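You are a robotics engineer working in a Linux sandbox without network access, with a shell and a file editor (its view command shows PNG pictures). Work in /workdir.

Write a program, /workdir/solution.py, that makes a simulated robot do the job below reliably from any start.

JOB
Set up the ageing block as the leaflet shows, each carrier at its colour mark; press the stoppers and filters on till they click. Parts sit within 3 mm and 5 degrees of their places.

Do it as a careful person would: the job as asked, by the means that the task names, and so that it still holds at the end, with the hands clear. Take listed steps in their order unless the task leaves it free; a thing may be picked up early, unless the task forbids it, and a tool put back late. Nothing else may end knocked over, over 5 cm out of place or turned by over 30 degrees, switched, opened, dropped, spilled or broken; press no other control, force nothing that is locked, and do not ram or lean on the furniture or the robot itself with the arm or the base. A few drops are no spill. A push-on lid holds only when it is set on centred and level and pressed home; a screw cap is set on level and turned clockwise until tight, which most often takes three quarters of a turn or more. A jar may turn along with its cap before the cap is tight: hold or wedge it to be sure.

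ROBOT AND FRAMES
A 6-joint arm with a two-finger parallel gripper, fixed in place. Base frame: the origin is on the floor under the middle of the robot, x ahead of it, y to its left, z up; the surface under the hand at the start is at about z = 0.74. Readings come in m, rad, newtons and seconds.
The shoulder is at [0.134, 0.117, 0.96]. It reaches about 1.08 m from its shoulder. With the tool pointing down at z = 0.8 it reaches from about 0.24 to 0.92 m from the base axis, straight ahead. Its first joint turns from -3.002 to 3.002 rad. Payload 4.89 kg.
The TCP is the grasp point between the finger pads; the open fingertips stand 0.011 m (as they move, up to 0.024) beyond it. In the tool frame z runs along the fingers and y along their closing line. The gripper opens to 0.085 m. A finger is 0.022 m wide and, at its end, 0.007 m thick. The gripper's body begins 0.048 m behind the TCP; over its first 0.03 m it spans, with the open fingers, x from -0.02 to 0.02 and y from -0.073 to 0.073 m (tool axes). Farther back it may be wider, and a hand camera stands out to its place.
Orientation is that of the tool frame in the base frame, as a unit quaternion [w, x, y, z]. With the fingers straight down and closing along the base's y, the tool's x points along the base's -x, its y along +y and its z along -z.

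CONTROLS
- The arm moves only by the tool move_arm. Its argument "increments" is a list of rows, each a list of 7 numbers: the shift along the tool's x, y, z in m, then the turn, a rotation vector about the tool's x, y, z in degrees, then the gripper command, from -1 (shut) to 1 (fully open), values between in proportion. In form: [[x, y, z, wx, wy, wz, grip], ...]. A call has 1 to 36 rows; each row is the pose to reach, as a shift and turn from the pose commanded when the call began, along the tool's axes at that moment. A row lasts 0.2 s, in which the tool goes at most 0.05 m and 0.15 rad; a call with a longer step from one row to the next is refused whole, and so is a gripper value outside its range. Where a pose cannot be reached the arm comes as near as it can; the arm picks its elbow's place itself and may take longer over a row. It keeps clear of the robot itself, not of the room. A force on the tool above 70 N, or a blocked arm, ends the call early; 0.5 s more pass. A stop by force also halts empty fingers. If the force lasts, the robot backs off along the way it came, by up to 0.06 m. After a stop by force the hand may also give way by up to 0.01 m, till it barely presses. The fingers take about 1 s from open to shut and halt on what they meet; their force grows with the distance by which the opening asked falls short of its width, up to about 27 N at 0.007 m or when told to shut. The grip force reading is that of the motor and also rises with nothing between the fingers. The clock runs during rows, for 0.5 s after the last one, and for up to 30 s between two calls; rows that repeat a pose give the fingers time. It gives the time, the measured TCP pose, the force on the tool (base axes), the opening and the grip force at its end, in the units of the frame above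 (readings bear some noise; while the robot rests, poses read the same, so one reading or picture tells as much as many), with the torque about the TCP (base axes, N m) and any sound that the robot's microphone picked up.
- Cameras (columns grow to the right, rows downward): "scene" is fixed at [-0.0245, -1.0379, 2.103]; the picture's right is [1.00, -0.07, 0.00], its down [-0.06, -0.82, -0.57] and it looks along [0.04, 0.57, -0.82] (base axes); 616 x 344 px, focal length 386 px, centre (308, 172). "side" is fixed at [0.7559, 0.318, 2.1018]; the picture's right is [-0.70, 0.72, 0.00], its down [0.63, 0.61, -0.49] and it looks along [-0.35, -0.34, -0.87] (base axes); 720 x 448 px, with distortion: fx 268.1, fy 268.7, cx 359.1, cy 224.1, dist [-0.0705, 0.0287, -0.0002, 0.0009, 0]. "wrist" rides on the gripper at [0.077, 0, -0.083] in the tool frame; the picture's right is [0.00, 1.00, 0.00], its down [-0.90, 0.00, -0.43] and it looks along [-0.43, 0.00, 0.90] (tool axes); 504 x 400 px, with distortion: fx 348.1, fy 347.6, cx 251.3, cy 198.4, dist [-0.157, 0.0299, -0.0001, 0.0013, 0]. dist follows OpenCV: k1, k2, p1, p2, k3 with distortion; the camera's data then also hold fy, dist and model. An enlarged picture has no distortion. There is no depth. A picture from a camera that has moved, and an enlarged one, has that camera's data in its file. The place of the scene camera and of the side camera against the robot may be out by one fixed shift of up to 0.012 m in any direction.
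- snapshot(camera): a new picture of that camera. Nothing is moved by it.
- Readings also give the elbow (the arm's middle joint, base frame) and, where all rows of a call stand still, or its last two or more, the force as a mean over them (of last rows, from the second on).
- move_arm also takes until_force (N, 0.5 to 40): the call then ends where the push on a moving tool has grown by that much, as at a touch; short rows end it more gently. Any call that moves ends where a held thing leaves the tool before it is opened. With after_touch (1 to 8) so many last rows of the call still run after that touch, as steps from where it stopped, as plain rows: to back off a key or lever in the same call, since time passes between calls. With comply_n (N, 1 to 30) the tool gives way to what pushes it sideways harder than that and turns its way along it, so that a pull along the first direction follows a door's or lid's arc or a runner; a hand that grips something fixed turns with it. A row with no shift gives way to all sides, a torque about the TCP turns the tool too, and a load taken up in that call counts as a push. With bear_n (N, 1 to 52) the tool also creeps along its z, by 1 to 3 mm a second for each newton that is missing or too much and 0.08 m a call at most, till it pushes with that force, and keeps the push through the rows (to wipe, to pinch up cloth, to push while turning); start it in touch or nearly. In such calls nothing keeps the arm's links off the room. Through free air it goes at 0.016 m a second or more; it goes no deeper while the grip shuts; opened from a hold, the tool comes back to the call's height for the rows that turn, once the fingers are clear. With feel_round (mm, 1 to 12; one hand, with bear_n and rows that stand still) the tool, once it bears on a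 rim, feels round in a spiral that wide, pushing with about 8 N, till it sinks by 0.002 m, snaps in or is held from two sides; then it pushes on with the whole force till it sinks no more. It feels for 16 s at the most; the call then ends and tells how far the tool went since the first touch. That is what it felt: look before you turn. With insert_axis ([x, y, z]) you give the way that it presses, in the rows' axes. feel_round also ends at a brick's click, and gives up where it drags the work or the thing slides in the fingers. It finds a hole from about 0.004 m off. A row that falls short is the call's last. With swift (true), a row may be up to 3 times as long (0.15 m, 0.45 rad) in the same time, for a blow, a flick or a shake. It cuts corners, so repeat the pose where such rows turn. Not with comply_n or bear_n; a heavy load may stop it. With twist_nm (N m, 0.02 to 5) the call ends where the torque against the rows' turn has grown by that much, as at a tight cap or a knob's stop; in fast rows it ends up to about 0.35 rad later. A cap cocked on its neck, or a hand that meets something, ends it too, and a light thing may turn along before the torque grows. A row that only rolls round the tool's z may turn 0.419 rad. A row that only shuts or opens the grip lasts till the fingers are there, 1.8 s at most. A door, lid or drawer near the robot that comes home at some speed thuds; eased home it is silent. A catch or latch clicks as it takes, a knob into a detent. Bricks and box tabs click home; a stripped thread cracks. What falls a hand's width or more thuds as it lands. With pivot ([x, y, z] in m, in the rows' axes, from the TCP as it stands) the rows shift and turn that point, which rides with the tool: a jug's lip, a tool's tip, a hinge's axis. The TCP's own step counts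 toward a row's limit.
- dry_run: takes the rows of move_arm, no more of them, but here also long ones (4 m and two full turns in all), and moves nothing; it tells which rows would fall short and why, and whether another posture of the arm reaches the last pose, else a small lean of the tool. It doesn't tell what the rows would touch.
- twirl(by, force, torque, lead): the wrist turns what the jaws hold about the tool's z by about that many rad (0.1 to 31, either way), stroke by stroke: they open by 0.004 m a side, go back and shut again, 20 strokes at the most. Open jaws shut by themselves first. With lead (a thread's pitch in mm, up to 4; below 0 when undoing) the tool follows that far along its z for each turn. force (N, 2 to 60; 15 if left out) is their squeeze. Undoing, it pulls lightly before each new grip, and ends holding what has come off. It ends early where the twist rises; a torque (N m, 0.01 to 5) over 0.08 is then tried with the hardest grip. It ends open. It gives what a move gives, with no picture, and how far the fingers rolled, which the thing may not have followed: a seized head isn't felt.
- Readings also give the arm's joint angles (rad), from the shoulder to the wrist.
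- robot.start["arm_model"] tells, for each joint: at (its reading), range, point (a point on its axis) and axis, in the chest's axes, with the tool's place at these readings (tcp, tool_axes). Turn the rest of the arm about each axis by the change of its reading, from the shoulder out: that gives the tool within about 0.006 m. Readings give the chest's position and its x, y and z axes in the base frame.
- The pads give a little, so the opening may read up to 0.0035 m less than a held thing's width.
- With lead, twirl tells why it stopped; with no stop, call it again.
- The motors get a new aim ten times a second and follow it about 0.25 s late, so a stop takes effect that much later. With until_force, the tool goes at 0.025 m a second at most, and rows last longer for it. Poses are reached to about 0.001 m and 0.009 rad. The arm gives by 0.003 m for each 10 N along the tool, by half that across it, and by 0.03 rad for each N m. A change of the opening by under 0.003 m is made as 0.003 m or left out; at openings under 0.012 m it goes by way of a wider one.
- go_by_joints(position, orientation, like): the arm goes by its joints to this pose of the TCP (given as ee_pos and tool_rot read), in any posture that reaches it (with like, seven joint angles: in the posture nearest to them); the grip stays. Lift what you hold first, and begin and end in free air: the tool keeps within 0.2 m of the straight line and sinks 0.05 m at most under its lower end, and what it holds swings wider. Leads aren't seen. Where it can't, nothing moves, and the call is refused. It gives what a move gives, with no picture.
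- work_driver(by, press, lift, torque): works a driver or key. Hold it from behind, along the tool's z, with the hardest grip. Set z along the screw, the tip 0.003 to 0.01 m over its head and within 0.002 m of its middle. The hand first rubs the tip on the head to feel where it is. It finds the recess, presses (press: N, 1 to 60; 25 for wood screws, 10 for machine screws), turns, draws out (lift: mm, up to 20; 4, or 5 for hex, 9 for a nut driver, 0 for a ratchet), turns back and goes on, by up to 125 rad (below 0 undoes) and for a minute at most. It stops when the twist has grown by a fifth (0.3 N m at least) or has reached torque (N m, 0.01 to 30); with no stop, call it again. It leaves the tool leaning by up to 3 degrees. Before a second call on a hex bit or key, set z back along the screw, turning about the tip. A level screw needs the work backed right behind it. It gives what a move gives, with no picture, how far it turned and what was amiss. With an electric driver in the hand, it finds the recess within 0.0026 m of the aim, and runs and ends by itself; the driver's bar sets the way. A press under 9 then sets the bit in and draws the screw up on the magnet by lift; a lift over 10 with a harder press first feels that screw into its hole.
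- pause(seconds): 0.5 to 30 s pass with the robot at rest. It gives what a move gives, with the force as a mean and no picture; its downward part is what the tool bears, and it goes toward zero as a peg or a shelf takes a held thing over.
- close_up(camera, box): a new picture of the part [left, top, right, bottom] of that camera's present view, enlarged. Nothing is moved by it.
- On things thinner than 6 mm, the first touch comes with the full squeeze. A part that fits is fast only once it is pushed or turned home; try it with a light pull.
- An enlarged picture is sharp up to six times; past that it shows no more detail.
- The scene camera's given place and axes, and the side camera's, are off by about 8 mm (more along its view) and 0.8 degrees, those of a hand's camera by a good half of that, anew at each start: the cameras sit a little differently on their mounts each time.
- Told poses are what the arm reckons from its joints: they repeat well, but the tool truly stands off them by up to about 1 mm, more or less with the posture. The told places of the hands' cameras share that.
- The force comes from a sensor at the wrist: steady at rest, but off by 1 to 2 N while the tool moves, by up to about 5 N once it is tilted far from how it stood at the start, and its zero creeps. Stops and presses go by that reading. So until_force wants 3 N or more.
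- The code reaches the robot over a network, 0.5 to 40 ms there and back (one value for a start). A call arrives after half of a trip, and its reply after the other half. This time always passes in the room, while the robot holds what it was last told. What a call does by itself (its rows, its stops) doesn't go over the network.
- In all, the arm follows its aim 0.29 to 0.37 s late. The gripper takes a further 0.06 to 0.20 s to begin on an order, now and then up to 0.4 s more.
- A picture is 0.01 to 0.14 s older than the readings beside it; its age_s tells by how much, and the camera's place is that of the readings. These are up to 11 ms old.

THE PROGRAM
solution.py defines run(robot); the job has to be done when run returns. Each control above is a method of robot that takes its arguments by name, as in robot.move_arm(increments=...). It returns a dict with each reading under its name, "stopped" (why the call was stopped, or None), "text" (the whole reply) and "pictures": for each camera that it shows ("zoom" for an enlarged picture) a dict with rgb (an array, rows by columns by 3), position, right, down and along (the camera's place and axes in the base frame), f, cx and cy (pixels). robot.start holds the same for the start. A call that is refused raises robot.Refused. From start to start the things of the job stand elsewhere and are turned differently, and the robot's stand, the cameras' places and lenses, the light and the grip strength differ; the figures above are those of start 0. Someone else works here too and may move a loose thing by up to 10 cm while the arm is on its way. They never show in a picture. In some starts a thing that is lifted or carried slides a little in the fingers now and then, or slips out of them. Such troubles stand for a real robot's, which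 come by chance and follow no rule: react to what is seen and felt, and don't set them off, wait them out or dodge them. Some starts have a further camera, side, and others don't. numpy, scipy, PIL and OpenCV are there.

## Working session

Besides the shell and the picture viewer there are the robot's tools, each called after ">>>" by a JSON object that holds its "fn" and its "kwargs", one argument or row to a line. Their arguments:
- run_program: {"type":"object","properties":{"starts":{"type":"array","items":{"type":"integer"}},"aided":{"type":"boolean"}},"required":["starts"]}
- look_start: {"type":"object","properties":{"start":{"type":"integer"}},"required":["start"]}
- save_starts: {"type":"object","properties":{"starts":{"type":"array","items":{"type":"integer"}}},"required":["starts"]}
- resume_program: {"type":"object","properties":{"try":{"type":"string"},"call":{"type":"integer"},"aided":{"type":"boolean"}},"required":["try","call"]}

Start 0 reads:
time: 0.0
ee_pos: [0.553, -0.1527, 1.0551]
tool_rot: [0.001, 0.0, 1.0, 0.0]
contact_force: [0.0, 0.0, 0.0]
moment: [0.0, 0.0, 0.0]
opening: 0.0851
grasp_force: 0.1
joint angles: [-0.564, 0.037, 0.0, 1.759, 1.799, 1.571, -0.564]
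elbow: [0.0768, -0.0031, 1.385]
chest position: [-0.0002, 0.0, 0.9601]
chest axes: [[1.0, -0.0002, 0.0], [0.0002, 1.0, 0.0], [0.0, 0.0, 1.0]]
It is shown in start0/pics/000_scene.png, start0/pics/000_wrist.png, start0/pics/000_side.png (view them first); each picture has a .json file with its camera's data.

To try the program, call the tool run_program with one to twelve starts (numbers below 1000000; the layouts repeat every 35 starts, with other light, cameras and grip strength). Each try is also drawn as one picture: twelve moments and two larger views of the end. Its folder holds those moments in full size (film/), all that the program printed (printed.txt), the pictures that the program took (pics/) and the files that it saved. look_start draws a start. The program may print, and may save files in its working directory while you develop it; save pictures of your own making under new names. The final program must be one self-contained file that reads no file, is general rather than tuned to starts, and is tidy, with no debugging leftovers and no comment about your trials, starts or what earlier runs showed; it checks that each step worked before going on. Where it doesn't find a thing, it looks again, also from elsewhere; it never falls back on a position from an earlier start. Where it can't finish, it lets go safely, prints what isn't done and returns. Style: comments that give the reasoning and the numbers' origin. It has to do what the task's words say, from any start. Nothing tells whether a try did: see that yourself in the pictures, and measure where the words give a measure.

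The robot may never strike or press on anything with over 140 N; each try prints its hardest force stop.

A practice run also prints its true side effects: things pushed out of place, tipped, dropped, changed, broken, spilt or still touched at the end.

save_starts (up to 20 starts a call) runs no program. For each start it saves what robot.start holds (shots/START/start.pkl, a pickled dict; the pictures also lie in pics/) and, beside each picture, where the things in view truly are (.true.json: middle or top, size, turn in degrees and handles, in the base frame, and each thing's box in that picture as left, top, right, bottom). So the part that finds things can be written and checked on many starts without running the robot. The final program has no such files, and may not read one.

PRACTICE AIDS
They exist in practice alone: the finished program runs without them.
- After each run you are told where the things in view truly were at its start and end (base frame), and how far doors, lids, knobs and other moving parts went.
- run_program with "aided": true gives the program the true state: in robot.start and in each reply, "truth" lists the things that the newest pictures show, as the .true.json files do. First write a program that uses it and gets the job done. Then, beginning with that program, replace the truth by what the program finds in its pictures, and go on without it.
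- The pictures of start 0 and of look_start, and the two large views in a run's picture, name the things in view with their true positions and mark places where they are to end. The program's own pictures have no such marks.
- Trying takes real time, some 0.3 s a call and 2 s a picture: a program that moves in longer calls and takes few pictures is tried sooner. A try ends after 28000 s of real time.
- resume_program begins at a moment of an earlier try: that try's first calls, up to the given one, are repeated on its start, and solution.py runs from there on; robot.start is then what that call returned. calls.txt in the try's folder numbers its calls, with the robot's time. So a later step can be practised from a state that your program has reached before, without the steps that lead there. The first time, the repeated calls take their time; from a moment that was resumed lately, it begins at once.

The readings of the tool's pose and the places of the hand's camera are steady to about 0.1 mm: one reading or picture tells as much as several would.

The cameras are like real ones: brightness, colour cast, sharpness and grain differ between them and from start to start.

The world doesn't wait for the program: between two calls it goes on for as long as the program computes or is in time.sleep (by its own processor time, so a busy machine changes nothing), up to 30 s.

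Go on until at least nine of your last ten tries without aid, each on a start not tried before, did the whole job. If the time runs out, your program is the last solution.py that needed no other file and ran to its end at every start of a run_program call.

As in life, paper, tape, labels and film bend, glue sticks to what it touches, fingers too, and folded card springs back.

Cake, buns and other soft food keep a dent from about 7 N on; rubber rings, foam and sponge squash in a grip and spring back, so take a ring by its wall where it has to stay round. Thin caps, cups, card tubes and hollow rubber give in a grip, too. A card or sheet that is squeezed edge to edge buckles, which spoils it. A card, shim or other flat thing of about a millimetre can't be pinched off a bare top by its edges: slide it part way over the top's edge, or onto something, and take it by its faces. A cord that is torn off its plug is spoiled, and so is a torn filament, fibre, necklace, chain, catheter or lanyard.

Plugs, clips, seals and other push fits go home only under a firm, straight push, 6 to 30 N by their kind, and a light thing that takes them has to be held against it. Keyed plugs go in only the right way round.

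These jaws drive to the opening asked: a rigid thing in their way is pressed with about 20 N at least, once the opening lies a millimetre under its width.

```bash
cd /workdir; ls -laR . | head -50; for f in start0/pics/*.json; do echo $f; cat $f; echo; done; nproc; free -g; python3 -V
```

```text
.:
total 16
drwxr-xr-x  4 agent agent 4096 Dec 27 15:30 .
drwxr-xr-x 22 root  root  4096 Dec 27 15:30 ..
drwxr-xr-x  2 agent agent 4096 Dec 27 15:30 pics
drwxr-xr-x  3 agent agent 4096 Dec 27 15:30 start0

./pics:
total 8
drwxr-xr-x 2 agent agent 4096 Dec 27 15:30 .
drwxr-xr-x 4 agent agent 4096 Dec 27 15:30 ..

./start0:
total 12
drwxr-xr-x 3 agent agent 4096 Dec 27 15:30 .
drwxr-xr-x 4 agent agent 4096 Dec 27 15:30 ..
drwxr-xr-x 2 agent agent 4096 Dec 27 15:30 pics

./start0/pics:
total 1228
drwxr-xr-x 2 agent agent   4096 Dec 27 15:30 .
drwxr-xr-x 3 agent agent   4096 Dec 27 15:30 ..
-rw-r--r-- 1 agent agent    196 Jan  1  1970 000_scene.json
-rw-r--r-- 1 agent agent 390314 Jan  1  1970 000_scene.png
-rw-r--r-- 1 agent agent    276 Jan  1  1970 000_side.json
-rw-r--r-- 1 agent agent 524049 Jan  1  1970 000_side.png
-rw-r--r-- 1 agent agent    273 Jan  1  1970 000_wrist.json
-rw-r--r-- 1 agent agent 318505 Jan  1  1970 000_wrist.png
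start0/pics/000_scene.json
{"position": [-0.0245, -1.0379, 2.103], "right": [0.9976, -0.0697, 0.0], "down": [-0.0571, -0.8173, -0.5734], "along": [0.04, 0.572, -0.8193], "f": 385.6, "cx": 308.0, "cy": 172.0, "age_s": 0.068}
start0/pics/000_side.json
{"position": [0.7559, 0.318, 2.1018], "right": [-0.6952, 0.7188, 0.0], "down": [0.6265, 0.6059, -0.4904], "along": [-0.3525, -0.3409, -0.8715], "f": 268.1, "cx": 359.1, "cy": 224.1, "fy": 268.7, "dist": [-0.0705, 0.0287, -0.0002, 0.0009, 0], "model": "radial", "age_s": 0.087}
start0/pics/000_wrist.json
{"position": [0.4748, -0.153, 1.1382], "right": [-0.0012, 1.0, -0.0005], "down": [0.9017, 0.0013, 0.4323], "along": [0.4323, 0.0001, -0.9017], "f": 348.1, "cx": 251.3, "cy": 198.4, "fy": 347.6, "dist": [-0.157, 0.0299, -0.0001, 0.0013, 0], "model": "radial", "age_s": 0.08}
2
               total        used        free      shared  buff/cache   available
Mem:               3           0           3           0           0           3
Swap:              0           0           0
Python 3.13.15
```

View /workdir/start0/pics/000_scene.png

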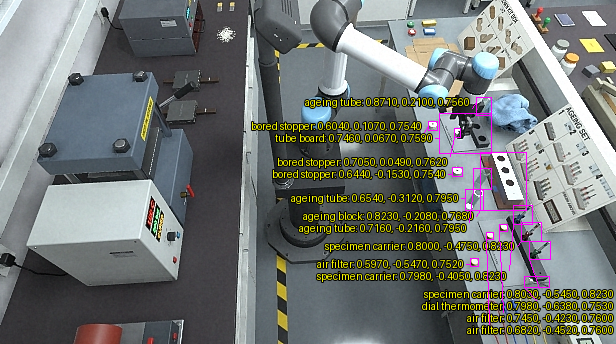

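View /workdir/start0/pics/000_wrist.png

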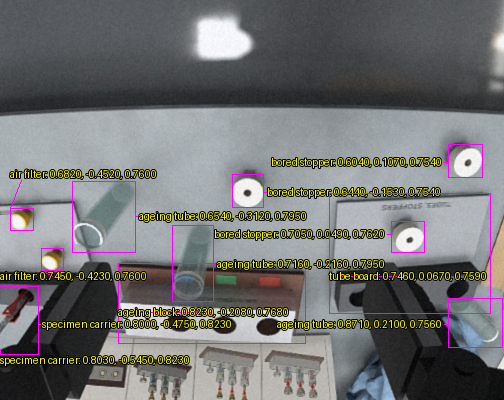

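View /workdir/start0/pics/000_side.png

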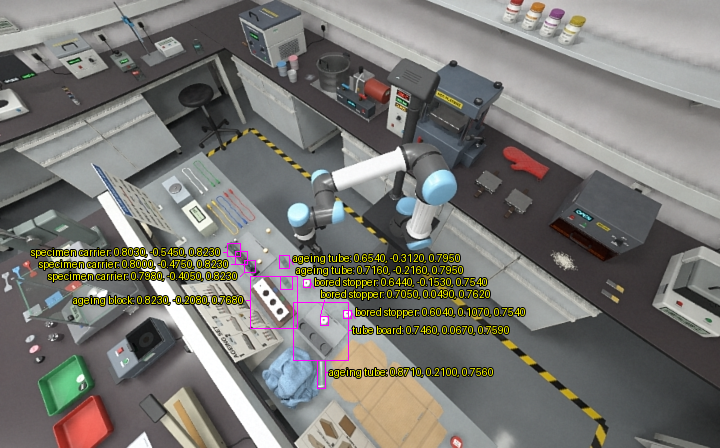

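>>> {"fn": "save_starts", "kwargs": {
  "starts": [0,1,2,3,4,5,6,7,8,9,10,11,12,13,14,15,16,17,18,19]
}}

```text
shots/0: start.pkl, pics/000_scene.true.json, pics/000_wrist.true.json, pics/000_side.true.json
shots/1: start.pkl, pics/000_scene.true.json, pics/000_wrist.true.json, pics/000_side.true.json
shots/2: start.pkl, pics/000_scene.true.json, pics/000_wrist.true.json, pics/000_side.true.json
shots/3: start.pkl, pics/000_scene.true.json, pics/000_wrist.true.json, pics/000_side.true.json
shots/4: start.pkl, pics/000_scene.true.json, pics/000_wrist.true.json, pics/000_side.true.json
shots/5: start.pkl, pics/000_scene.true.json, pics/000_wrist.true.json, pics/000_side.true.json
shots/6: start.pkl, pics/000_scene.true.json, pics/000_wrist.true.json, pics/000_side.true.json
shots/7: start.pkl, pics/000_scene.true.json, pics/000_wrist.true.json, pics/000_side.true.json
shots/8: start.pkl, pics/000_scene.true.json, pics/000_wrist.true.json, pics/000_side.true.json
shots/9: start.pkl, pics/000_scene.true.json, pics/000_wrist.true.json, pics/000_side.true.json
shots/10: start.pkl, pics/000_scene.true.json, pics/000_wrist.true.json, pics/000_side.true.json
shots/11: start.pkl, pics/000_scene.true.json, pics/000_wrist.true.json, pics/000_side.true.json
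shots/12: start.pkl, pics/000_scene.true.json, pics/000_wrist.true.json, pics/000_side.true.json
shots/13: start.pkl, pics/000_scene.true.json, pics/000_wrist.true.json, pics/000_side.true.json
shots/14: start.pkl, pics/000_scene.true.json, pics/000_wrist.true.json, pics/000_side.true.json
shots/15: start.pkl, pics/000_scene.true.json, pics/000_wrist.true.json, pics/000_side.true.json
shots/16: start.pkl, pics/000_scene.true.json, pics/000_wrist.true.json, pics/000_side.true.json
shots/17: start.pkl, pics/000_scene.true.json, pics/000_wrist.true.json, pics/000_side.true.json
shots/18: start.pkl, pics/000_scene.true.json, pics/000_wrist.true.json, pics/000_side.true.json
shots/19: start.pkl, pics/000_scene.true.json, pics/000_wrist.true.json, pics/000_side.true.json
```

```bash
cd /workdir; ls -R shots | head -40; cat shots/0/pics/*scene*.true.json; python3 -c "
import pickle
d=pickle.load(open('shots/0/start.pkl','rb'))
for k,v in d.items():
    if k!='pictures': print(k,v)
for k,v in d['pictures'].items(): print(k,{a:b for a,b in v.items() if a!='rgb'})
"
```

```text
shots:
0
1
10
11
12
13
14
15
16
17
18
19
2
3
4
5
6
7
8
9

shots/0:
pics
start.pkl

shots/0/pics:
000_scene.json
000_scene.png
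000_scene.true.json
000_side.json
000_side.png
000_side.true.json
000_wrist.json
000_wrist.png
000_wrist.true.json

shots/1:
pics
start.pkl
{"time_s": 0.0, "things": [{"name": "ageing block", "centre": [0.823, -0.208, 0.768], "size": [0.26, 0.11, 0.057], "yaw": -93.0, "tilt": 0, "foot_top_z": [0.74, 0.797], "box": [480, 152, 526, 210]}, {"name": "ageing tube", "centre": [0.871, 0.21, 0.756], "size": [0.032, 0.032, 0.11], "yaw": 137.0, "tilt": 90, "foot_top_z": [0.735, 0.777], "box": [476, 97, 491, 115]}, {"name": "specimen carrier", "centre": [0.8, -0.475, 0.823], "size": [0.024, 0.024, 0.15], "yaw": -88.0, "tilt": 0, "foot_top_z": [0.748, 0.898], "box": [521, 222, 541, 241]}, {"name": "ageing tube", "centre": [0.716, -0.216, 0.795], "size": [0.032, 0.032, 0.11], "yaw": -30.0, "tilt": 0, "foot_top_z": [0.74, 0.85], "box": [473, 168, 491, 189]}, {"name": "specimen carrier", "centre": [0.803, -0.545, 0.823], "size": [0.024, 0.024, 0.15], "yaw": -88.0, "tilt": 0, "foot_top_z": [0.748, 0.898], "box": [529, 241, 550, 259]}, {"name": "ageing tube", "centre": [0.654, -0.312, 0.795], "size": [0.032, 0.032, 0.11], "yaw": -180.0, "tilt": 0, "foot_top_z": [0.74, 0.85], "box": [465, 189, 483, 210]}, {"name": "specimen carrier", "centre": [0.798, -0.405, 0.823], "size": [0.024, 0.024, 0.15], "yaw": -88.0, "tilt": 0, "foot_top_z": [0.748, 0.898], "box": [513, 205, 532, 224]}, {"name": "dial thermometer", "centre": [0.798, -0.638, 0.753], "size": [0.029, 0.029, 0.087], "yaw": -104.0, "tilt": 74, "foot_top_z": [0.728, 0.779], "box": [524, 276, 549, 287]}, {"name": "bored stopper", "centre": [0.705, 0.049, 0.762], "size": [0.036, 0.036, 0.028], "yaw": 76.0, "tilt": 0, "foot_top_z": [0.748, 0.776], "box": [454, 128, 460, 137]}, {"name": "air filter", "centre": [0.745, -0.423, 0.76], "size":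 [0.024, 0.024, 0.024], "yaw": -110.0, "tilt": 0, "foot_top_z": [0.748, 0.772], "box": [499, 224, 507, 231]}, {"name": "bored stopper", "centre": [0.644, -0.153, 0.754], "size": [0.036, 0.036, 0.028], "yaw": 85.0, "tilt": 0, "foot_top_z": [0.74, 0.768], "box": [452, 167, 462, 176]}, {"name": "air filter", "centre": [0.597, -0.547, 0.752], "size": [0.024, 0.024, 0.024], "yaw": 179.0, "tilt": 0, "foot_top_z": [0.74, 0.764], "box": [470, 258, 478, 266]}, {"name": "bored stopper", "centre": [0.604, 0.107, 0.754], "size": [0.036, 0.036, 0.028], "yaw": 146.0, "tilt": 0, "foot_top_z": [0.74, 0.768], "box": [428, 121, 437, 130]}, {"name": "air filter", "centre": [0.682, -0.452, 0.76], "size": [0.024, 0.024, 0.024], "yaw": -110.0, "tilt": 0, "foot_top_z": [0.748, 0.772], "box": [486, 232, 493, 239]}, {"name": "tube board", "centre": [0.746, 0.067, 0.759], "size": [0.21, 0.17, 0.038], "yaw": -87.0, "tilt": 0, "foot_top_z": [0.74, 0.778], "box": [439, 113, 491, 153]}]}stopped None
text time: 0.0
ee_pos: [0.553, -0.1527, 1.0551]
tool_rot: [0.001, 0.0, 1.0, 0.0]
contact_force: [0.0, 0.0, 0.0]
moment: [0.0, 0.0, 0.0]
opening: 0.0851
grasp_force: 0.1
joint angles: [-0.564, 0.037, 0.0, 1.759, 1.799, 1.571, -0.564]
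elbow: [0.0768, -0.0031, 1.385]
chest position: [-0.0002, 0.0, 0.9601]
chest axes: [[1.0, -0.0002, 0.0], [0.0002, 1.0, 0.0], [0.0, 0.0, 1.0]]
time 0.0
ee_pos [0.553, -0.1527, 1.0551]
tool_rot [0.001, 0.0, 1.0, 0.0]
contact_force [0.0, 0.0, 0.0]
moment [0.0, 0.0, 0.0]
opening 0.0851
grasp_force 0.1
joint angles [-0.564, 0.037, 0.0, 1.759, 1.799, 1.571, -0.564]
elbow [0.0768, -0.0031, 1.385]
chest position [-0.0002, 0.0, 0.9601]
chest axes [[1.0, -0.0002, 0.0], [0.0002, 1.0, 0.0], [0.0, 0.0, 1.0]]
arm_model {'at': [-0.56322, 0.03752, 0.0, 1.75964, 1.79909, 1.57027, -0.56287], 'range': [[-2.96706, 2.96706], [-1.65806, 1.95477], [0.0, 0.0], [0.03491, 2.86234], [-1.15192, 4.76475], [-2.96706, 2.96706], [-3.05433, 3.05433]], 'point': [[0.06, 0.0, 0.0], [0.1337, 0.1167, 0.0], [0.1337, 0.1167, 0.0], [0.0772, -0.0026, 0.4247], [0.4002, -0.2065, 0.3367], [0.468, -0.0991, 0.3367], [0.5528, -0.1526, 0.2369]], 'axis': [[0.0, 0.0, 1.0], [0.5339, 0.8456, 0.0], [0.0, 0.0, 0.0], [0.5339, 0.8456, 0.0], [-0.5339, -0.8456, 0.0], [-0.8456, 0.5339, -0.002], [0.002, -0.0007, -1.0]], 'slides': [False, False, False, False, False, False, False], 'tcp': [0.5531, -0.1527, 0.0949], 'tool_axes': [[-1.0, 0.0003, -0.002], [0.0003, 1.0, -0.0007], [0.002, -0.0007, -1.0]]}
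scene {'position': array([-0.0245, -1.0379,  2.103 ]), 'right': array([ 0.9976, -0.0697,  0.    ]), 'down': array([-0.0571, -0.8173, -0.5734]), 'along': array([ 0.04  ,  0.572 , -0.8193]), 'f': 385.6, 'cx': 308.0, 'cy': 172.0, 'age_s': 0.068}
wrist {'position': array([ 0.4748, -0.153 ,  1.1382]), 'right': array([-1.2e-03,  1.0e+00, -5.0e-04]), 'down': array([0.9017, 0.0013, 0.4323]), 'along': array([ 4.323e-01,  1.000e-04, -9.017e-01]), 'f': 348.1, 'cx': 251.3, 'cy': 198.4, 'fy': 347.6, 'dist': array([-1.57e-01,  2.99e-02, -1.00e-04,  1.30e-03,  0.00e+00]), 'model': 'radial', 'age_s': 0.08}
side {'position': array([0.7559, 0.318 , 2.1018]), 'right': array([-0.6952,  0.7188,  0.    ]), 'down': array([ 0.6265,  0.6059, -0.4904]), 'along': array([-0.3525, -0.3409, -0.8715]), 'f': 268.1, 'cx': 359.1, 'cy': 224.1, 'fy': 268.7, 'dist': array([-0.0705,  0.0287, -0.0002,  0.0009,  0.    ]), 'model': 'radial', 'age_s': 0.087}
```

>>> {"fn": "save_starts", "kwargs": {
  "starts": [20,21,22,23,24,25,26,27,28,29,30,31,32,33,34]
}}

```text
shots/20: start.pkl, pics/000_scene.true.json, pics/000_wrist.true.json, pics/000_side.true.json
shots/21: start.pkl, pics/000_scene.true.json, pics/000_wrist.true.json, pics/000_side.true.json
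shots/22: start.pkl, pics/000_scene.true.json, pics/000_wrist.true.json, pics/000_side.true.json
shots/23: start.pkl, pics/000_scene.true.json, pics/000_wrist.true.json, pics/000_side.true.json
shots/24: start.pkl, pics/000_scene.true.json, pics/000_wrist.true.json, pics/000_side.true.json
shots/25: start.pkl, pics/000_scene.true.json, pics/000_wrist.true.json, pics/000_side.true.json
shots/26: start.pkl, pics/000_scene.true.json, pics/000_wrist.true.json, pics/000_side.true.json
shots/27: start.pkl, pics/000_scene.true.json, pics/000_wrist.true.json, pics/000_side.true.json
shots/28: start.pkl, pics/000_scene.true.json, pics/000_wrist.true.json, pics/000_side.true.json
shots/29: start.pkl, pics/000_scene.true.json, pics/000_wrist.true.json, pics/000_side.true.json
shots/30: start.pkl, pics/000_scene.true.json, pics/000_wrist.true.json, pics/000_side.true.json
shots/31: start.pkl, pics/000_scene.true.json, pics/000_wrist.true.json, pics/000_side.true.json
shots/32: start.pkl, pics/000_scene.true.json, pics/000_wrist.true.json, pics/000_side.true.json
shots/33: start.pkl, pics/000_scene.true.json, pics/000_wrist.true.json, pics/000_side.true.json
shots/34: start.pkl, pics/000_scene.true.json, pics/000_wrist.true.json, pics/000_side.true.json
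```

```bash
cd /workdir; cat > lst.py <<'E'
import json,sys,pickle,glob
for s in map(int,sys.argv[1:]):
    d=pickle.load(open(f'shots/{s}/start.pkl','rb'))
    print('==',s,d['ee_pos'],d['tool_rot'],list(d['pictures']),d['chest position'])
    th={}
    for f in glob.glob(f'shots/{s}/pics/*.true.json'):
        for t in json.load(open(f))['things']:
            th[(t['name'],tuple(t['centre']))]=t
    for k in sorted(th):
        t=th[k]; print('  ',t['name'],t['centre'],t['size'],'yaw',t['yaw'],'tilt',t['tilt'],t['foot_top_z'],{a:b for a,b in t.items() if a not in('name','centre','size','yaw','tilt','foot_top_z','box')} or '')
E
python3 lst.py 1 2 3 4 5
```

```text
== 1 [0.5805, -0.0472, 1.062] [0.0, 0.0, 1.0, 0.0] ['scene', 'wrist', 'side'] [-0.0, -0.0001, 0.96]
   ageing block [0.816, -0.118, 0.768] [0.26, 0.11, 0.057] yaw -90.0 tilt 0 [0.74, 0.797] 
   ageing tube [0.684, -0.178, 0.795] [0.032, 0.032, 0.11] yaw 92.0 tilt 0 [0.74, 0.85] 
   ageing tube [0.699, 0.013, 0.795] [0.032, 0.032, 0.11] yaw -156.0 tilt 0 [0.74, 0.85] 
   ageing tube [0.912, 0.044, 0.795] [0.032, 0.032, 0.11] yaw 18.0 tilt 0 [0.74, 0.85] 
   air filter [0.641, -0.447, 0.752] [0.024, 0.024, 0.024] yaw -65.0 tilt 0 [0.74, 0.764] 
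   air filter [0.725, -0.513, 0.76] [0.024, 0.024, 0.024] yaw -137.0 tilt 0 [0.748, 0.772] 
   air filter [0.779, -0.523, 0.76] [0.024, 0.024, 0.024] yaw 68.0 tilt 0 [0.748, 0.772] 
   bored stopper [0.642, 0.244, 0.754] [0.036, 0.036, 0.028] yaw 118.0 tilt 0 [0.74, 0.768] 
   bored stopper [0.654, 0.078, 0.754] [0.036, 0.036, 0.028] yaw -165.0 tilt 0 [0.74, 0.768] 
   bored stopper [0.69, -0.08, 0.754] [0.036, 0.036, 0.028] yaw 20.0 tilt 0 [0.74, 0.768] 
   dial thermometer [0.639, -0.301, 0.749] [0.029, 0.029, 0.087] yaw 171.0 tilt 81 [0.726, 0.772] 
   specimen carrier [0.815, -0.437, 0.823] [0.024, 0.024, 0.15] yaw -90.0 tilt 0 [0.748, 0.898] 
   specimen carrier [0.815, -0.367, 0.823] [0.024, 0.024, 0.15] yaw -90.0 tilt 0 [0.748, 0.898] 
   specimen carrier [0.815, -0.297, 0.823] [0.024, 0.024, 0.15] yaw -90.0 tilt 0 [0.748, 0.898] 
   tube board [0.77, 0.162, 0.759] [0.21, 0.17, 0.038] yaw -90.0 tilt 0 [0.74, 0.778] 
== 2 [0.3061, -0.4921, 1.0314] [0.0, 0.001, 1.0, 0.001] ['scene', 'wrist', 'side'] [-0.0001, -0.0001, 0.96]
   ageing block [0.854, -0.159, 0.768] [0.26, 0.11, 0.057] yaw 86.0 tilt 0 [0.74, 0.797] 
   ageing tube [0.7, -0.14, 0.795] [0.032, 0.032, 0.11] yaw -88.0 tilt 0 [0.74, 0.85] 
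   ageing tube [0.7, -0.067, 0.795] [0.032, 0.032, 0.11] yaw -99.0 tilt 0 [0.74, 0.85] 
   ageing tube [0.749, -0.228, 0.795] [0.032, 0.032, 0.11] yaw -24.0 tilt 0 [0.74, 0.85] 
   air filter [0.737, -0.335, 0.76] [0.024, 0.024, 0.024] yaw -146.0 tilt 0 [0.748, 0.772] 
   air filter [0.759, -0.477, 0.76] [0.024, 0.024, 0.024] yaw -57.0 tilt 0 [0.748, 0.772] 
   air filter [0.882, -0.338, 0.752] [0.024, 0.024, 0.024] yaw 54.0 tilt 0 [0.74, 0.764] 
   bored stopper [0.632, 0.173, 0.754] [0.036, 0.036, 0.028] yaw 123.0 tilt 0 [0.74, 0.768] 
   bored stopper [0.64, 0.056, 0.754] [0.036, 0.036, 0.028] yaw -94.0 tilt 0 [0.74, 0.768] 
   bored stopper [0.684, -0.227, 0.754] [0.036, 0.036, 0.028] yaw -177.0 tilt 0 [0.74, 0.768] 
   dial thermometer [0.995, -0.453, 0.749] [0.029, 0.029, 0.087] yaw -86.0 tilt 81 [0.726, 0.772] 
   specimen carrier [0.803, -0.48, 0.823] [0.024, 0.024, 0.15] yaw -90.0 tilt 0 [0.748, 0.898] 
   specimen carrier [0.803, -0.41, 0.823] [0.024, 0.024, 0.15] yaw -90.0 tilt 0 [0.748, 0.898] 
   specimen carrier [0.803, -0.34, 0.823] [0.024, 0.024, 0.15] yaw -90.0 tilt 0 [0.748, 0.898] 
== 3 [0.5405, 0.1922, 1.0562] [0.0, 0.0, 1.0, 0.0] ['scene', 'wrist', 'side'] [0.0, 0.0003, 0.9602]
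   ageing block [0.738, -0.254, 0.768] [0.26, 0.11, 0.057] yaw -81.0 tilt 0 [0.74, 0.797] 
   ageing tube [0.518, -0.062, 0.756] [0.032, 0.032, 0.11] yaw 90.0 tilt 90 [0.733, 0.779] 
   ageing tube [0.548, 0.041, 0.795] [0.032, 0.032, 0.11] yaw -175.0 tilt 0 [0.74, 0.85] 
   ageing tube [0.8, 0.043, 0.782] [0.032, 0.032, 0.11] yaw -94.0 tilt 58 [0.737, 0.826] 
   air filter [0.593, -0.692, 0.76] [0.024, 0.024, 0.024] yaw 174.0 tilt 0 [0.748, 0.772] 
   air filter [0.783, -0.693, 0.752] [0.024, 0.024, 0.024] yaw 169.0 tilt 0 [0.74, 0.764] 
   air filter [0.791, -0.488, 0.752] [0.024, 0.024, 0.024] yaw -59.0 tilt 0 [0.74, 0.764] 
   bored stopper [0.602, -0.218, 0.754] [0.036, 0.036, 0.028] yaw 26.0 tilt 0 [0.74, 0.768] 
   bored stopper [0.627, -0.002, 0.762] [0.036, 0.036, 0.028] yaw 105.0 tilt 0 [0.748, 0.776] 
   bored stopper [0.643, 0.069, 0.762] [0.036, 0.036, 0.028] yaw 48.0 tilt 0 [0.748, 0.776] Traceback (most recent call last):
  File "/workdir/lst.py", line 10, in <module>
    t=th[k]; print('  ',t['name'],t['centre'],t['size'],'yaw',t['yaw'],'tilt',t['tilt'],t['foot_top_z'],{a:b for a,b in t.items() if a not in('name','centre','size','yaw','tilt','foot_top_z','box')} or '')
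                                              ~^^^^^^^^
KeyError: 'size'
```

```bash
cd /workdir; cat > lst.py <<'E'
import json,sys,pickle,glob
for s in map(int,sys.argv[1:]):
    d=pickle.load(open(f'shots/{s}/start.pkl','rb'))
    print('==',s,d['ee_pos'],d['tool_rot'],list(d['pictures']))
    th={}
    for f in glob.glob(f'shots/{s}/pics/*.true.json'):
        for t in json.load(open(f))['things']:
            th[(t['name'],tuple(t.get('centre',t.get('top',()))))]=t
    for k in sorted(th):
        t=th[k]; print('  ',t['name'],t.get('centre'),t.get('yaw'),t.get('tilt'),{a:b for a,b in t.items() if a not in('name','centre','size','yaw','tilt','foot_top_z','box')} or '')
E
python3 lst.py 3 4 5 6 7 8 9
```

```text
== 3 [0.5405, 0.1922, 1.0562] [0.0, 0.0, 1.0, 0.0] ['scene', 'wrist', 'side']
   ageing block [0.738, -0.254, 0.768] -81.0 0 
   ageing tube [0.518, -0.062, 0.756] 90.0 90 
   ageing tube [0.548, 0.041, 0.795] -175.0 0 
   ageing tube [0.8, 0.043, 0.782] -94.0 58 
   air filter [0.593, -0.692, 0.76] 174.0 0 
   air filter [0.783, -0.693, 0.752] 169.0 0 
   air filter [0.791, -0.488, 0.752] -59.0 0 
   bored stopper [0.602, -0.218, 0.754] 26.0 0 
   bored stopper [0.627, -0.002, 0.762] 105.0 0 
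   bored stopper [0.643, 0.069, 0.762] 48.0 0 
   brown kit box lid flap [0.69, 0.177, 0.741] None None {'handles': [[0.69, 0.162, 0.741]], 'moves': 'turns', 'axis': [-1.0, 0.0, 0.0], 'pivot': [0.69, 0.199, 0.741], 'now': 0.0, 'shut_open': [90.0, 0.0]}
   brown kit box right lid wing [0.582, 0.277, 0.741] None None {'handles': [[0.566, 0.265, 0.741]], 'moves': 'turns', 'axis': [0.0, 1.0, 0.0], 'pivot': [0.603, 0.28, 0.741], 'now': 0.0, 'shut_open': [90.0, 0.0]}
   dial thermometer [0.619, -0.521, 0.757] -77.0 81 
   specimen carrier [0.696, -0.464, 0.823] -87.0 0 
   specimen carrier [0.7, -0.533, 0.823] -87.0 0 
   specimen carrier [0.704, -0.603, 0.823] -87.0 0 
== 4 [0.5387, -0.0594, 1.0471] [0.0, 0.001, 1.0, -0.001] ['scene', 'wrist', 'side']
   ageing block [0.757, 0.198, 0.768] -92.0 0 
   ageing tube [0.558, 0.343, 0.795] -124.0 0 
   ageing tube [0.594, 0.281, 0.795] 3.0 0 
   ageing tube [0.625, 0.223, 0.795] -34.0 0 
   air filter [0.554, -0.17, 0.752] 173.0 0 
   air filter [0.845, -0.212, 0.752] -160.0 0 
   air filter [0.856, -0.111, 0.752] -49.0 0 
   blue plug [0.606, -0.301, 0.746] 1.0 90 
   bored stopper [0.628, 0.083, 0.754] -81.0 0 
   bored stopper [0.664, 0.541, 0.762] 32.0 0 
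   bored stopper [0.792, 0.427, 0.754] -153.0 0 
   carrier board [0.67, -0.097, 0.759] -90.0 0 
   dial thermometer [0.53, -0.064, 0.749] 15.0 81 
   specimen carrier [0.715, -0.137, 0.823] -90.0 0 
   specimen carrier [0.715, -0.067, 0.823] -90.0 0 
   specimen carrier [0.715, 0.003, 0.823] -90.0 0 
== 5 [0.4348, -0.1769, 1.0065] [0.0, 0.0, 1.0, -0.001] ['scene', 'wrist', 'side']
   ageing block [0.669, -0.058, 0.768] -91.0 0 
   ageing tube [0.715, 0.281, 0.803] 124.0 0 
   ageing tube [0.806, 0.025, 0.795] 2.0 0 
   ageing tube [0.843, 0.155, 0.795] 80.0 0 
   air filter [0.577, -0.473, 0.752] -147.0 180 
   air filter [0.833, -0.359, 0.752] -18.0 0 
   air filter [0.85, -0.306, 0.752] -153.0 0 
   bored stopper [0.593, 0.14, 0.754] 151.0 0 
   bored stopper [0.609, 0.251, 0.754] -163.0 0 
   bored stopper [0.714, 0.207, 0.762] -172.0 0 
   carrier board [0.698, -0.348, 0.759] -82.0 0 
   dial thermometer [0.902, -0.384, 0.749] 2.0 81 
   specimen carrier [0.729, -0.243, 0.823] -82.0 0 
   specimen carrier [0.739, -0.312, 0.823] -82.0 0 
   specimen carrier [0.749, -0.382, 0.823] -82.0 0 
== 6 [0.5461, 0.1261, 1.0415] [0.0, 0.0, 1.0, 0.0] ['scene', 'wrist', 'side']
   ageing block [0.791, 0.152, 0.768] -177.0 0 
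   ageing tube [0.774, 0.458, 0.803] -113.0 0 
   ageing tube [0.846, 0.303, 0.795] -126.0 0 
   ageing tube [0.887, 0.418, 0.795] -33.0 0 
   air filter [0.666, -0.059, 0.76] -9.0 0 
   air filter [0.757, -0.016, 0.76] 167.0 0 
   air filter [0.904, -0.062, 0.752] -72.0 0 
   bored stopper [0.658, 0.402, 0.754] 16.0 0 
   bored stopper [0.665, 0.256, 0.754] 8.0 0 
   bored stopper [0.701, 0.471, 0.762] 107.0 0 
   carrier board [0.748, -0.08, 0.759] -99.0 0 
   dial thermometer [0.649, -0.211, 0.749] 34.0 81 
   specimen carrier [0.786, -0.126, 0.823] -99.0 0 
   specimen carrier [0.797, -0.057, 0.823] -99.0 0 
   specimen carrier [0.807, 0.012, 0.823] -99.0 0 
== 7 [0.5207, -0.0515, 1.0357] [0.0, 0.0, 1.0, 0.0] ['scene', 'wrist', 'side']
   ageing block [0.689, -0.261, 0.768] -179.0 0 
   ageing tube [0.649, -0.017, 0.803] -166.0 0 
   ageing tube [0.818, 0.044, 0.756] 106.0 90 
   ageing tube [0.892, 0.003, 0.755] 94.0 90 
   air filter [0.512, -0.456, 0.751] 134.0 74 
   air filter [0.592, -0.633, 0.76] 40.0 0 
   air filter [0.801, -0.397, 0.752] -139.0 0 
   bored stopper [0.555, -0.135, 0.754] -104.0 0 
   bored stopper [0.644, 0.053, 0.762] 95.0 0 
   bored stopper [0.653, -0.143, 0.754] -71.0 0 
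   brown kit box lid flap [0.69, 0.227, 0.741] None None {'handles': [[0.69, 0.212, 0.741]], 'moves': 'turns', 'axis': [-1.0, 0.0, 0.0], 'pivot': [0.69, 0.249, 0.741], 'now': 0.0, 'shut_open': [90.0, 0.0]}
   dial thermometer [0.567, -0.414, 0.753] -118.0 87 
   specimen carrier [0.721, -0.549, 0.823] -90.0 0 
   specimen carrier [0.721, -0.479, 0.823] -90.0 0 
   specimen carrier [0.721, -0.409, 0.823] -90.0 0 
   tube board [0.662, 0.065, 0.759] -92.0 0 
== 8 [0.3069, -0.5213, 1.0567] [0.0, -0.001, 1.0, 0.0] ['scene', 'wrist', 'side']
   ageing block [0.442, -0.53, 0.768] -140.0 0 
   ageing leaflet [0.574, -0.694, 0.873] -135.0 0 
   ageing tube [0.478, -0.203, 0.795] 6.0 0 
   ageing tube [0.535, -0.314, 0.803] 66.0 0 
   ageing tube [0.609, -0.43, 0.795] 116.0 0 
   air filter [0.074, -0.765, 0.751] -26.0 75 
   air filter [0.323, -0.851, 0.752] -129.0 0 
   air filter [0.369, -0.707, 0.752] 95.0 0 
   bored stopper [0.275, -0.516, 0.754] -65.0 0 
   bored stopper [0.451, -0.337, 0.757] -65.0 90 
   bored stopper [0.602, -0.217, 0.762] 140.0 0 
   carrier board [0.193, -0.684, 0.759] -135.0 0 
   dial thermometer [0.301, -0.76, 0.749] -7.0 81 
   specimen carrier [0.197, -0.744, 0.823] -135.0 0 
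   specimen carrier [0.246, -0.694, 0.823] -135.0 0 
   specimen carrier [0.296, -0.645, 0.823] -135.0 0 
== 9 [0.5197, 0.1689, 1.0555] [0.0, 0.0, 1.0, 0.0] ['scene', 'wrist', 'side']
   ageing block [0.824, -0.207, 0.768] -91.0 0 
   ageing tube [0.686, 0.121, 0.803] 2.0 0 
   ageing tube [0.705, -0.145, 0.795] 107.0 0 
   ageing tube [0.8, 0.148, 0.803] -86.0 0 
   air filter [0.648, -0.444, 0.752] -14.0 0 
   air filter [0.721, -0.534, 0.76] 8.0 0 
   air filter [0.772, -0.414, 0.76] -31.0 0 
   bored stopper [0.683, -0.083, 0.754] 110.0 0 
   bored stopper [0.889, 0.0, 0.754] -4.0 0 
   bored stopper [0.945, -0.008, 0.754] -6.0 0 
   brown kit box right lid wing [0.682, 0.327, 0.741] None None {'handles': [[0.666, 0.314, 0.741]], 'moves': 'turns', 'axis': [0.0, 1.0, 0.0], 'pivot': [0.703, 0.33, 0.741], 'now': 0.0, 'shut_open': [90.0, 0.0]}
   dial thermometer [0.939, -0.597, 0.749] -65.0 81 
   specimen carrier [0.815, -0.537, 0.823] -90.0 0 
   specimen carrier [0.815, -0.467, 0.823] -90.0 0 
   specimen carrier [0.815, -0.397, 0.823] -90.0 0 
   tube board [0.76, 0.075, 0.759] -86.0 0 
```

```bash
cd /workdir; cat > solution.py <<'E'
import numpy as np
def run(robot):
    r=robot.close_up(camera="scene",box=[500,90,616,230])
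    print(r['text'])
    r=robot.close_up(camera="scene",box=[430,100,560,220])
    r=robot.close_up(camera="scene",box=[450,190,590,310])
    r=robot.close_up(camera="side",box=[200,230,340,380])
    r=robot.close_up(camera="wrist",box=[100,200,350,400])
    print({k:v for k,v in r['pictures']['zoom'].items() if k!='rgb'}, r['pictures']['zoom']['rgb'].shape)
    print(r.keys())
    print([m for m in dir(robot) if not m.startswith('_')])
E
```

```text
(no output)
```

>>> {"fn": "run_program", "kwargs": {
  "starts": [0],
  "aided": true
}}

```text
start 0: the program ran to its end; ended at 0 s after 5 calls; force stops 0; side effects: none; picture: runs/003_start0/film.png
truly, at the start (base frame, m): ageing block middle [0.823, -0.208, 0.768], turned -93.0 degrees; ageing tube middle [0.871, 0.21, 0.756], turned 137.0 degrees; specimen carrier middle [0.8, -0.475, 0.823], turned -88.0 degrees; ageing tube middle [0.716, -0.216, 0.795], turned -30.0 degrees; specimen carrier middle [0.803, -0.545, 0.823], turned -88.0 degrees; ageing tube middle [0.654, -0.312, 0.795], turned -180.0 degrees; specimen carrier middle [0.798, -0.405, 0.823], turned -88.0 degrees; dial thermometer middle [0.798, -0.638, 0.753], turned -104.0 degrees; bored stopper middle [0.705, 0.049, 0.762], turned 76.0 degrees; air filter middle [0.745, -0.423, 0.76], turned -110.0 degrees; bored stopper middle [0.644, -0.153, 0.754], turned 85.0 degrees; air filter middle [0.597, -0.547, 0.752], turned 179.0 degrees; bored stopper middle [0.604, 0.107, 0.754], turned 146.0 degrees; air filter middle [0.682, -0.452, 0.76], turned -110.0 degrees; tube board middle [0.746, 0.067, 0.759], turned -87.0 degrees
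truly, at the end (base frame, m): ageing block middle [0.823, -0.208, 0.768], turned -93.0 degrees; ageing tube middle [0.871, 0.21, 0.756], turned 137.0 degrees; specimen carrier middle [0.8, -0.475, 0.823], turned -88.0 degrees; ageing tube middle [0.716, -0.216, 0.795], turned -30.0 degrees; specimen carrier middle [0.803, -0.545, 0.823], turned -88.0 degrees; ageing tube middle [0.654, -0.312, 0.795], turned -180.0 degrees; specimen carrier middle [0.798, -0.405, 0.823], turned -88.0 degrees; dial thermometer middle [0.798, -0.638, 0.753], turned -104.0 degrees; bored stopper middle [0.705, 0.049, 0.762], turned 76.0 degrees; air filter middle [0.745, -0.423, 0.76], turned -110.0 degrees; bored stopper middle [0.644, -0.153, 0.754], turned 85.0 degrees; air filter middle [0.597, -0.547, 0.752], turned 179.0 degrees; bored stopper middle [0.604, 0.107, 0.754], turned 146.0 degrees; air filter middle [0.682, -0.452, 0.76], turned -110.0 degrees; tube board middle [0.746, 0.067, 0.759], turned -87.0 degrees
2.46 times; it has an f, cx and cy of its own
{'position': array([ 0.4749, -0.1528,  1.1382]), 'right': array([-1.4e-03,  1.0e+00, -4.0e-04]), 'down': array([0.9017, 0.0014, 0.4324]), 'along': array([ 4.324e-01,  2.000e-04, -9.017e-01]), 'f': 625.9, 'cx': 306.5, 'cy': -3.1, 'age_s': 0.069} (396, 504, 3)
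dict_keys(['stopped', 'text', '1.80 times; it has an f, cx and cy of its own', 'truth', 'pictures'])
['Refused', 'start']
```

```bash
cd /workdir; ls -R runs | head -60; cat runs/003_start0/printed.txt; cat runs/003_start0/calls.txt
```

```text
runs:
003_start0

runs/003_start0:
calls.txt
film
film.png
pics
printed.txt
solution.py

runs/003_start0/film:
00_0s.png
01_0s.png
02_0s.png
03_0s.png
04_0s.png
05_0s.png
06_0s.png
07_0s.png
08_0s.png
09_0s.png
10_0s.png
11_0s.png

runs/003_start0/pics:
000_scene.json
000_scene.png
000_side.json
000_side.png
000_wrist.json
000_wrist.png
001_zoom.json
001_zoom.png
002_zoom.json
002_zoom.png
003_zoom.json
003_zoom.png
004_zoom.json
004_zoom.png
005_zoom.json
005_zoom.png
2.46 times; it has an f, cx and cy of its own
{'position': array([ 0.4749, -0.1528,  1.1382]), 'right': array([-1.4e-03,  1.0e+00, -4.0e-04]), 'down': array([0.9017, 0.0014, 0.4324]), 'along': array([ 4.324e-01,  2.000e-04, -9.017e-01]), 'f': 625.9, 'cx': 306.5, 'cy': -3.1, 'age_s': 0.069} (396, 504, 3)
dict_keys(['stopped', 'text', '1.80 times; it has an f, cx and cy of its own', 'truth', 'pictures'])
['Refused', 'start']
1 0.0 s close_up
2 0.1 s close_up
3 0.1 s close_up
4 0.1 s close_up
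5 0.2 s close_up
```

View /workdir/runs/003_start0/film.png

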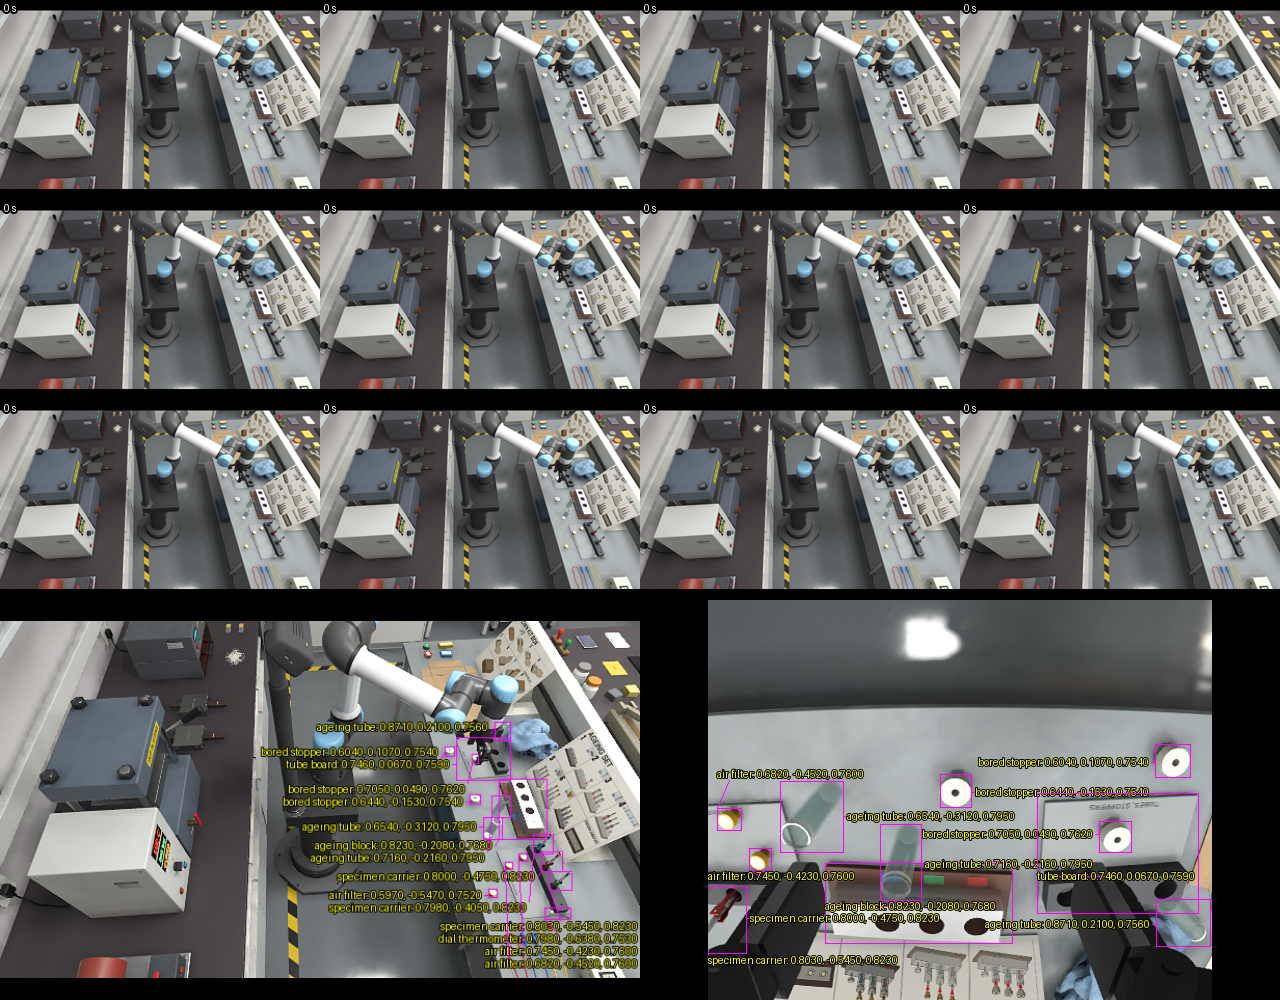

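View /workdir/runs/003_start0/pics/001_zoom.png

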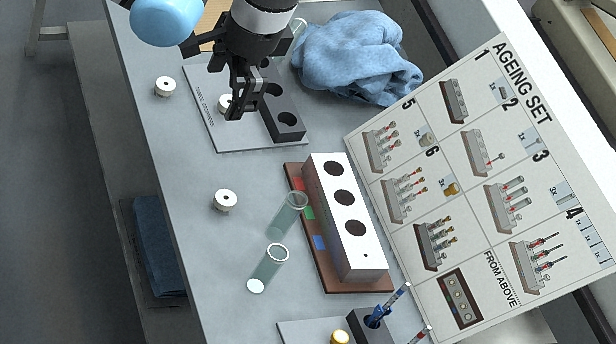

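View /workdir/runs/003_start0/pics/003_zoom.png

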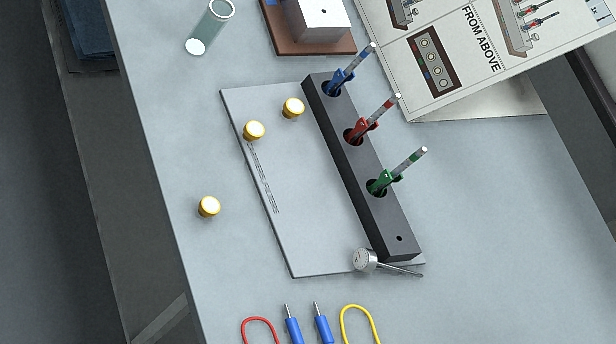

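View /workdir/runs/003_start0/pics/005_zoom.png

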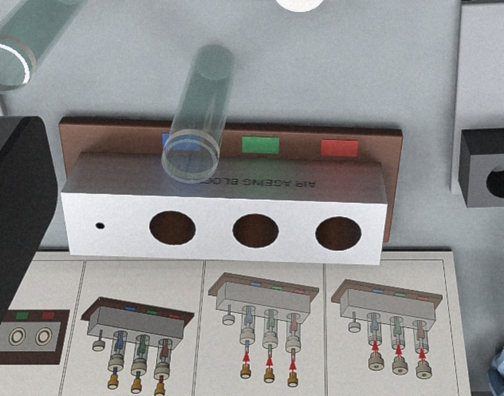

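```bash
cd /workdir; cat > lib0.py <<'E'
import numpy as np, cv2
from scipy.spatial.transform import Rotation as Rot
CAM_P=np.array([0.077,0,-0.083])
def quat_R(q): return Rot.from_quat([q[1],q[2],q[3],q[0]]).as_matrix()
def R_quat(R):
    q=Rot.from_matrix(R).as_quat(); return [q[3],q[0],q[1],q[2]]
DOWN=np.diag([-1.,1,-1])
def Rz(a): return Rot.from_euler('z',a,degrees=True).as_matrix()
def Ry(a): return Rot.from_euler('y',a,degrees=True).as_matrix()
def Rx(a): return Rot.from_euler('x',a,degrees=True).as_matrix()
def ori(yaw,pitch=0): return Rz(yaw)@Ry(-pitch)@DOWN
class Arm:
    def __init__(s,robot):
        s.r=robot; s.last=robot.start; s.grip=1.0
    @property
    def p(s): return np.array(s.last['ee_pos'])
    @property
    def R(s): return quat_R(s.last['tool_rot'])
    def go(s,p,R=None,grip=None,step=0.04,rstep=0.13,hold=1,**kw):
        if grip is not None: s.grip=grip
        for _ in range(5):
            R0=s.R; p0=s.p
            if R is None: R=R0
            d=R0.T@(np.array(p)-p0); w=Rot.from_matrix(R0.T@R).as_rotvec()
            n=max(1,int(np.ceil(max(np.linalg.norm(d)/step,np.linalg.norm(w)/rstep))))
            m=min(n,36-hold)
            rows=[list(d*(i+1)/n)+list(np.degrees(w)*(i+1)/n)+[s.grip] for i in range(m)]
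            rows+= [rows[-1]]*hold
            s.last=s.r.move_arm(increments=[[float(x) for x in r] for r in rows],**kw)
            if m==n or s.last['stopped']: break
        return s.last
    def zoom_at(s,P,half):
        c=s.r.snapshot(camera='wrist')['pictures']['wrist']
        v=np.array(P)-c['position']; z=v@c['along']
        u=c['cx']+c['f']*(v@c['right'])/z; w=c['cy']+c['f']*(v@c['down'])/z
        return s.r.close_up(camera='wrist',box=[int(max(0,u-half*1.26)),int(max(0,w-half)),int(min(504,u+half*1.26)),int(min(400,w+half))])
E
cat lib0.py > solution.py; cat >> solution.py <<'E'
def run(robot):
    a=Arm(robot)
    r=a.go([0.68,-0.28,1.12],ori(0,35))
    print(r['text']); print(r.keys(), r['pictures'].keys())
    robot.snapshot(camera='wrist')
    for box in ([0,0,252,200],[252,0,504,200],[126,0,378,200],[0,100,252,300],[252,100,504,300],[126,100,378,300]):
        robot.close_up(camera='wrist',box=box)
E
```

```text
(no output)
```

>>> {"fn": "run_program", "kwargs": {
  "starts": [0],
  "aided": true
}}

```text
start 0: the program ran to its end; ended at 2 s after 8 calls; force stops 0; side effects: none; picture: runs/004_start0/film.png
truly, at the start (base frame, m): ageing block middle [0.823, -0.208, 0.768], turned -93.0 degrees; ageing tube middle [0.871, 0.21, 0.756], turned 137.0 degrees; specimen carrier middle [0.8, -0.475, 0.823], turned -88.0 degrees; ageing tube middle [0.716, -0.216, 0.795], turned -30.0 degrees; specimen carrier middle [0.803, -0.545, 0.823], turned -88.0 degrees; ageing tube middle [0.654, -0.312, 0.795], turned -180.0 degrees; specimen carrier middle [0.798, -0.405, 0.823], turned -88.0 degrees; dial thermometer middle [0.798, -0.638, 0.753], turned -104.0 degrees; bored stopper middle [0.705, 0.049, 0.762],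 turned 76.0 degrees; air filter middle [0.745, -0.423, 0.76], turned -110.0 degrees; bored stopper middle [0.644, -0.153, 0.754], turned 85.0 degrees; air filter middle [0.597, -0.547, 0.752], turned 179.0 degrees; bored stopper middle [0.604, 0.107, 0.754], turned 146.0 degrees; air filter middle [0.682, -0.452, 0.76], turned -110.0 degrees; tube board middle [0.746, 0.067, 0.759], turned -87.0 degrees
truly, at the end (base frame, m): ageing block middle [0.823, -0.208, 0.768], turned -93.0 degrees; ageing tube middle [0.871, 0.21, 0.756], turned 137.0 degrees; specimen carrier middle [0.8, -0.475, 0.823], turned -88.0 degrees; ageing tube middle [0.716, -0.216, 0.795], turned -30.0 degrees; specimen carrier middle [0.803, -0.545, 0.823], turned -88.0 degrees; ageing tube middle [0.654, -0.312, 0.795], turned -180.0 degrees; specimen carrier middle [0.798, -0.405, 0.823], turned -88.0 degrees; dial thermometer middle [0.798, -0.638, 0.753], turned -104.0 degrees; bored stopper middle [0.705, 0.049, 0.762], turned 76.0 degrees; air filter middle [0.745, -0.423, 0.76], turned -110.0 degrees; bored stopper middle [0.644, -0.153, 0.754], turned 85.0 degrees; air filter middle [0.597, -0.547, 0.752], turned 179.0 degrees; bored stopper middle [0.604, 0.107, 0.754], turned 146.0 degrees; air filter middle [0.682, -0.452, 0.76], turned -110.0 degrees; ageing leaflet middle [0.997, -0.235, 0.873], turned -90.0 degrees; carrier board middle [0.757, -0.507, 0.759], turned -88.0 degrees
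time: 1.9
ee_pos: [0.6801, -0.2798, 1.12]
tool_rot: [0.301, 0.0, 0.954, 0.001]
contact_force: [-0.9, 0.8, 0.3]
moment: [-0.05, -0.01, -0.11]
opening: 0.0851
grasp_force: 0.2
joint angles: [-0.771, 0.175, 0.0, 1.669, 2.306, 1.157, -0.672]
elbow: [0.118, -0.0461, 1.379]
joints allow a turn about the tool's z of: [3.665, -2.269]
chest position: [-0.0002, 0.0, 0.9601]
chest axes: [[1.0, -0.0001, 0.0], [0.0001, 1.0, 0.0], [0.0, 0.0, 1.0]]
dict_keys(['stopped', 'text', 'time', 'ee_pos', 'tool_rot', 'contact_force', 'moment', 'opening', 'grasp_force', 'joint angles', 'elbow', "joints allow a turn about the tool's z of", 'chest position', 'chest axes', 'truth', 'pictures']) dict_keys([])
```

```bash
cd /workdir; ls runs/004_start0/pics; cat > mont.py <<'E'
import sys,cv2,numpy as np
# mont.py out cols scale rot files...
out,cols,sc,rot=sys.argv[1],int(sys.argv[2]),float(sys.argv[3]),int(sys.argv[4])
ims=[]
for f in sys.argv[5:]:
    im=cv2.imread(f)
    if rot: im=im[::-1,::-1].copy()
    im=cv2.resize(im,None,fx=sc,fy=sc,interpolation=cv2.INTER_CUBIC if sc>1 else cv2.INTER_AREA)
    p=f.split('/'); cv2.putText(im,(p[1]+' ' if len(p)>2 else '')+p[-1][:-4],(3,12),0,0.4,(0,255,255),1)
    ims.append(im)
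h=max(i.shape[0] for i in ims); w=max(i.shape[1] for i in ims)
rows=(len(ims)+cols-1)//cols
M=np.zeros((rows*h,cols*w,3),np.uint8)
for k,i in enumerate(ims): M[k//cols*h:k//cols*h+i.shape[0],k%cols*w:k%cols*w+i.shape[1]]=i
cv2.imwrite(out,M)
E
python3 mont.py pics/m.png 3 1 1 runs/004_start0/pics/00[2-8]*.png
```

```text
000_scene.json
000_scene.png
000_side.json
000_side.png
000_wrist.json
000_wrist.png
002_wrist.json
002_wrist.png
003_zoom.json
003_zoom.png
004_zoom.json
004_zoom.png
005_zoom.json
005_zoom.png
006_zoom.json
006_zoom.png
007_zoom.json
007_zoom.png
008_zoom.json
008_zoom.png
```

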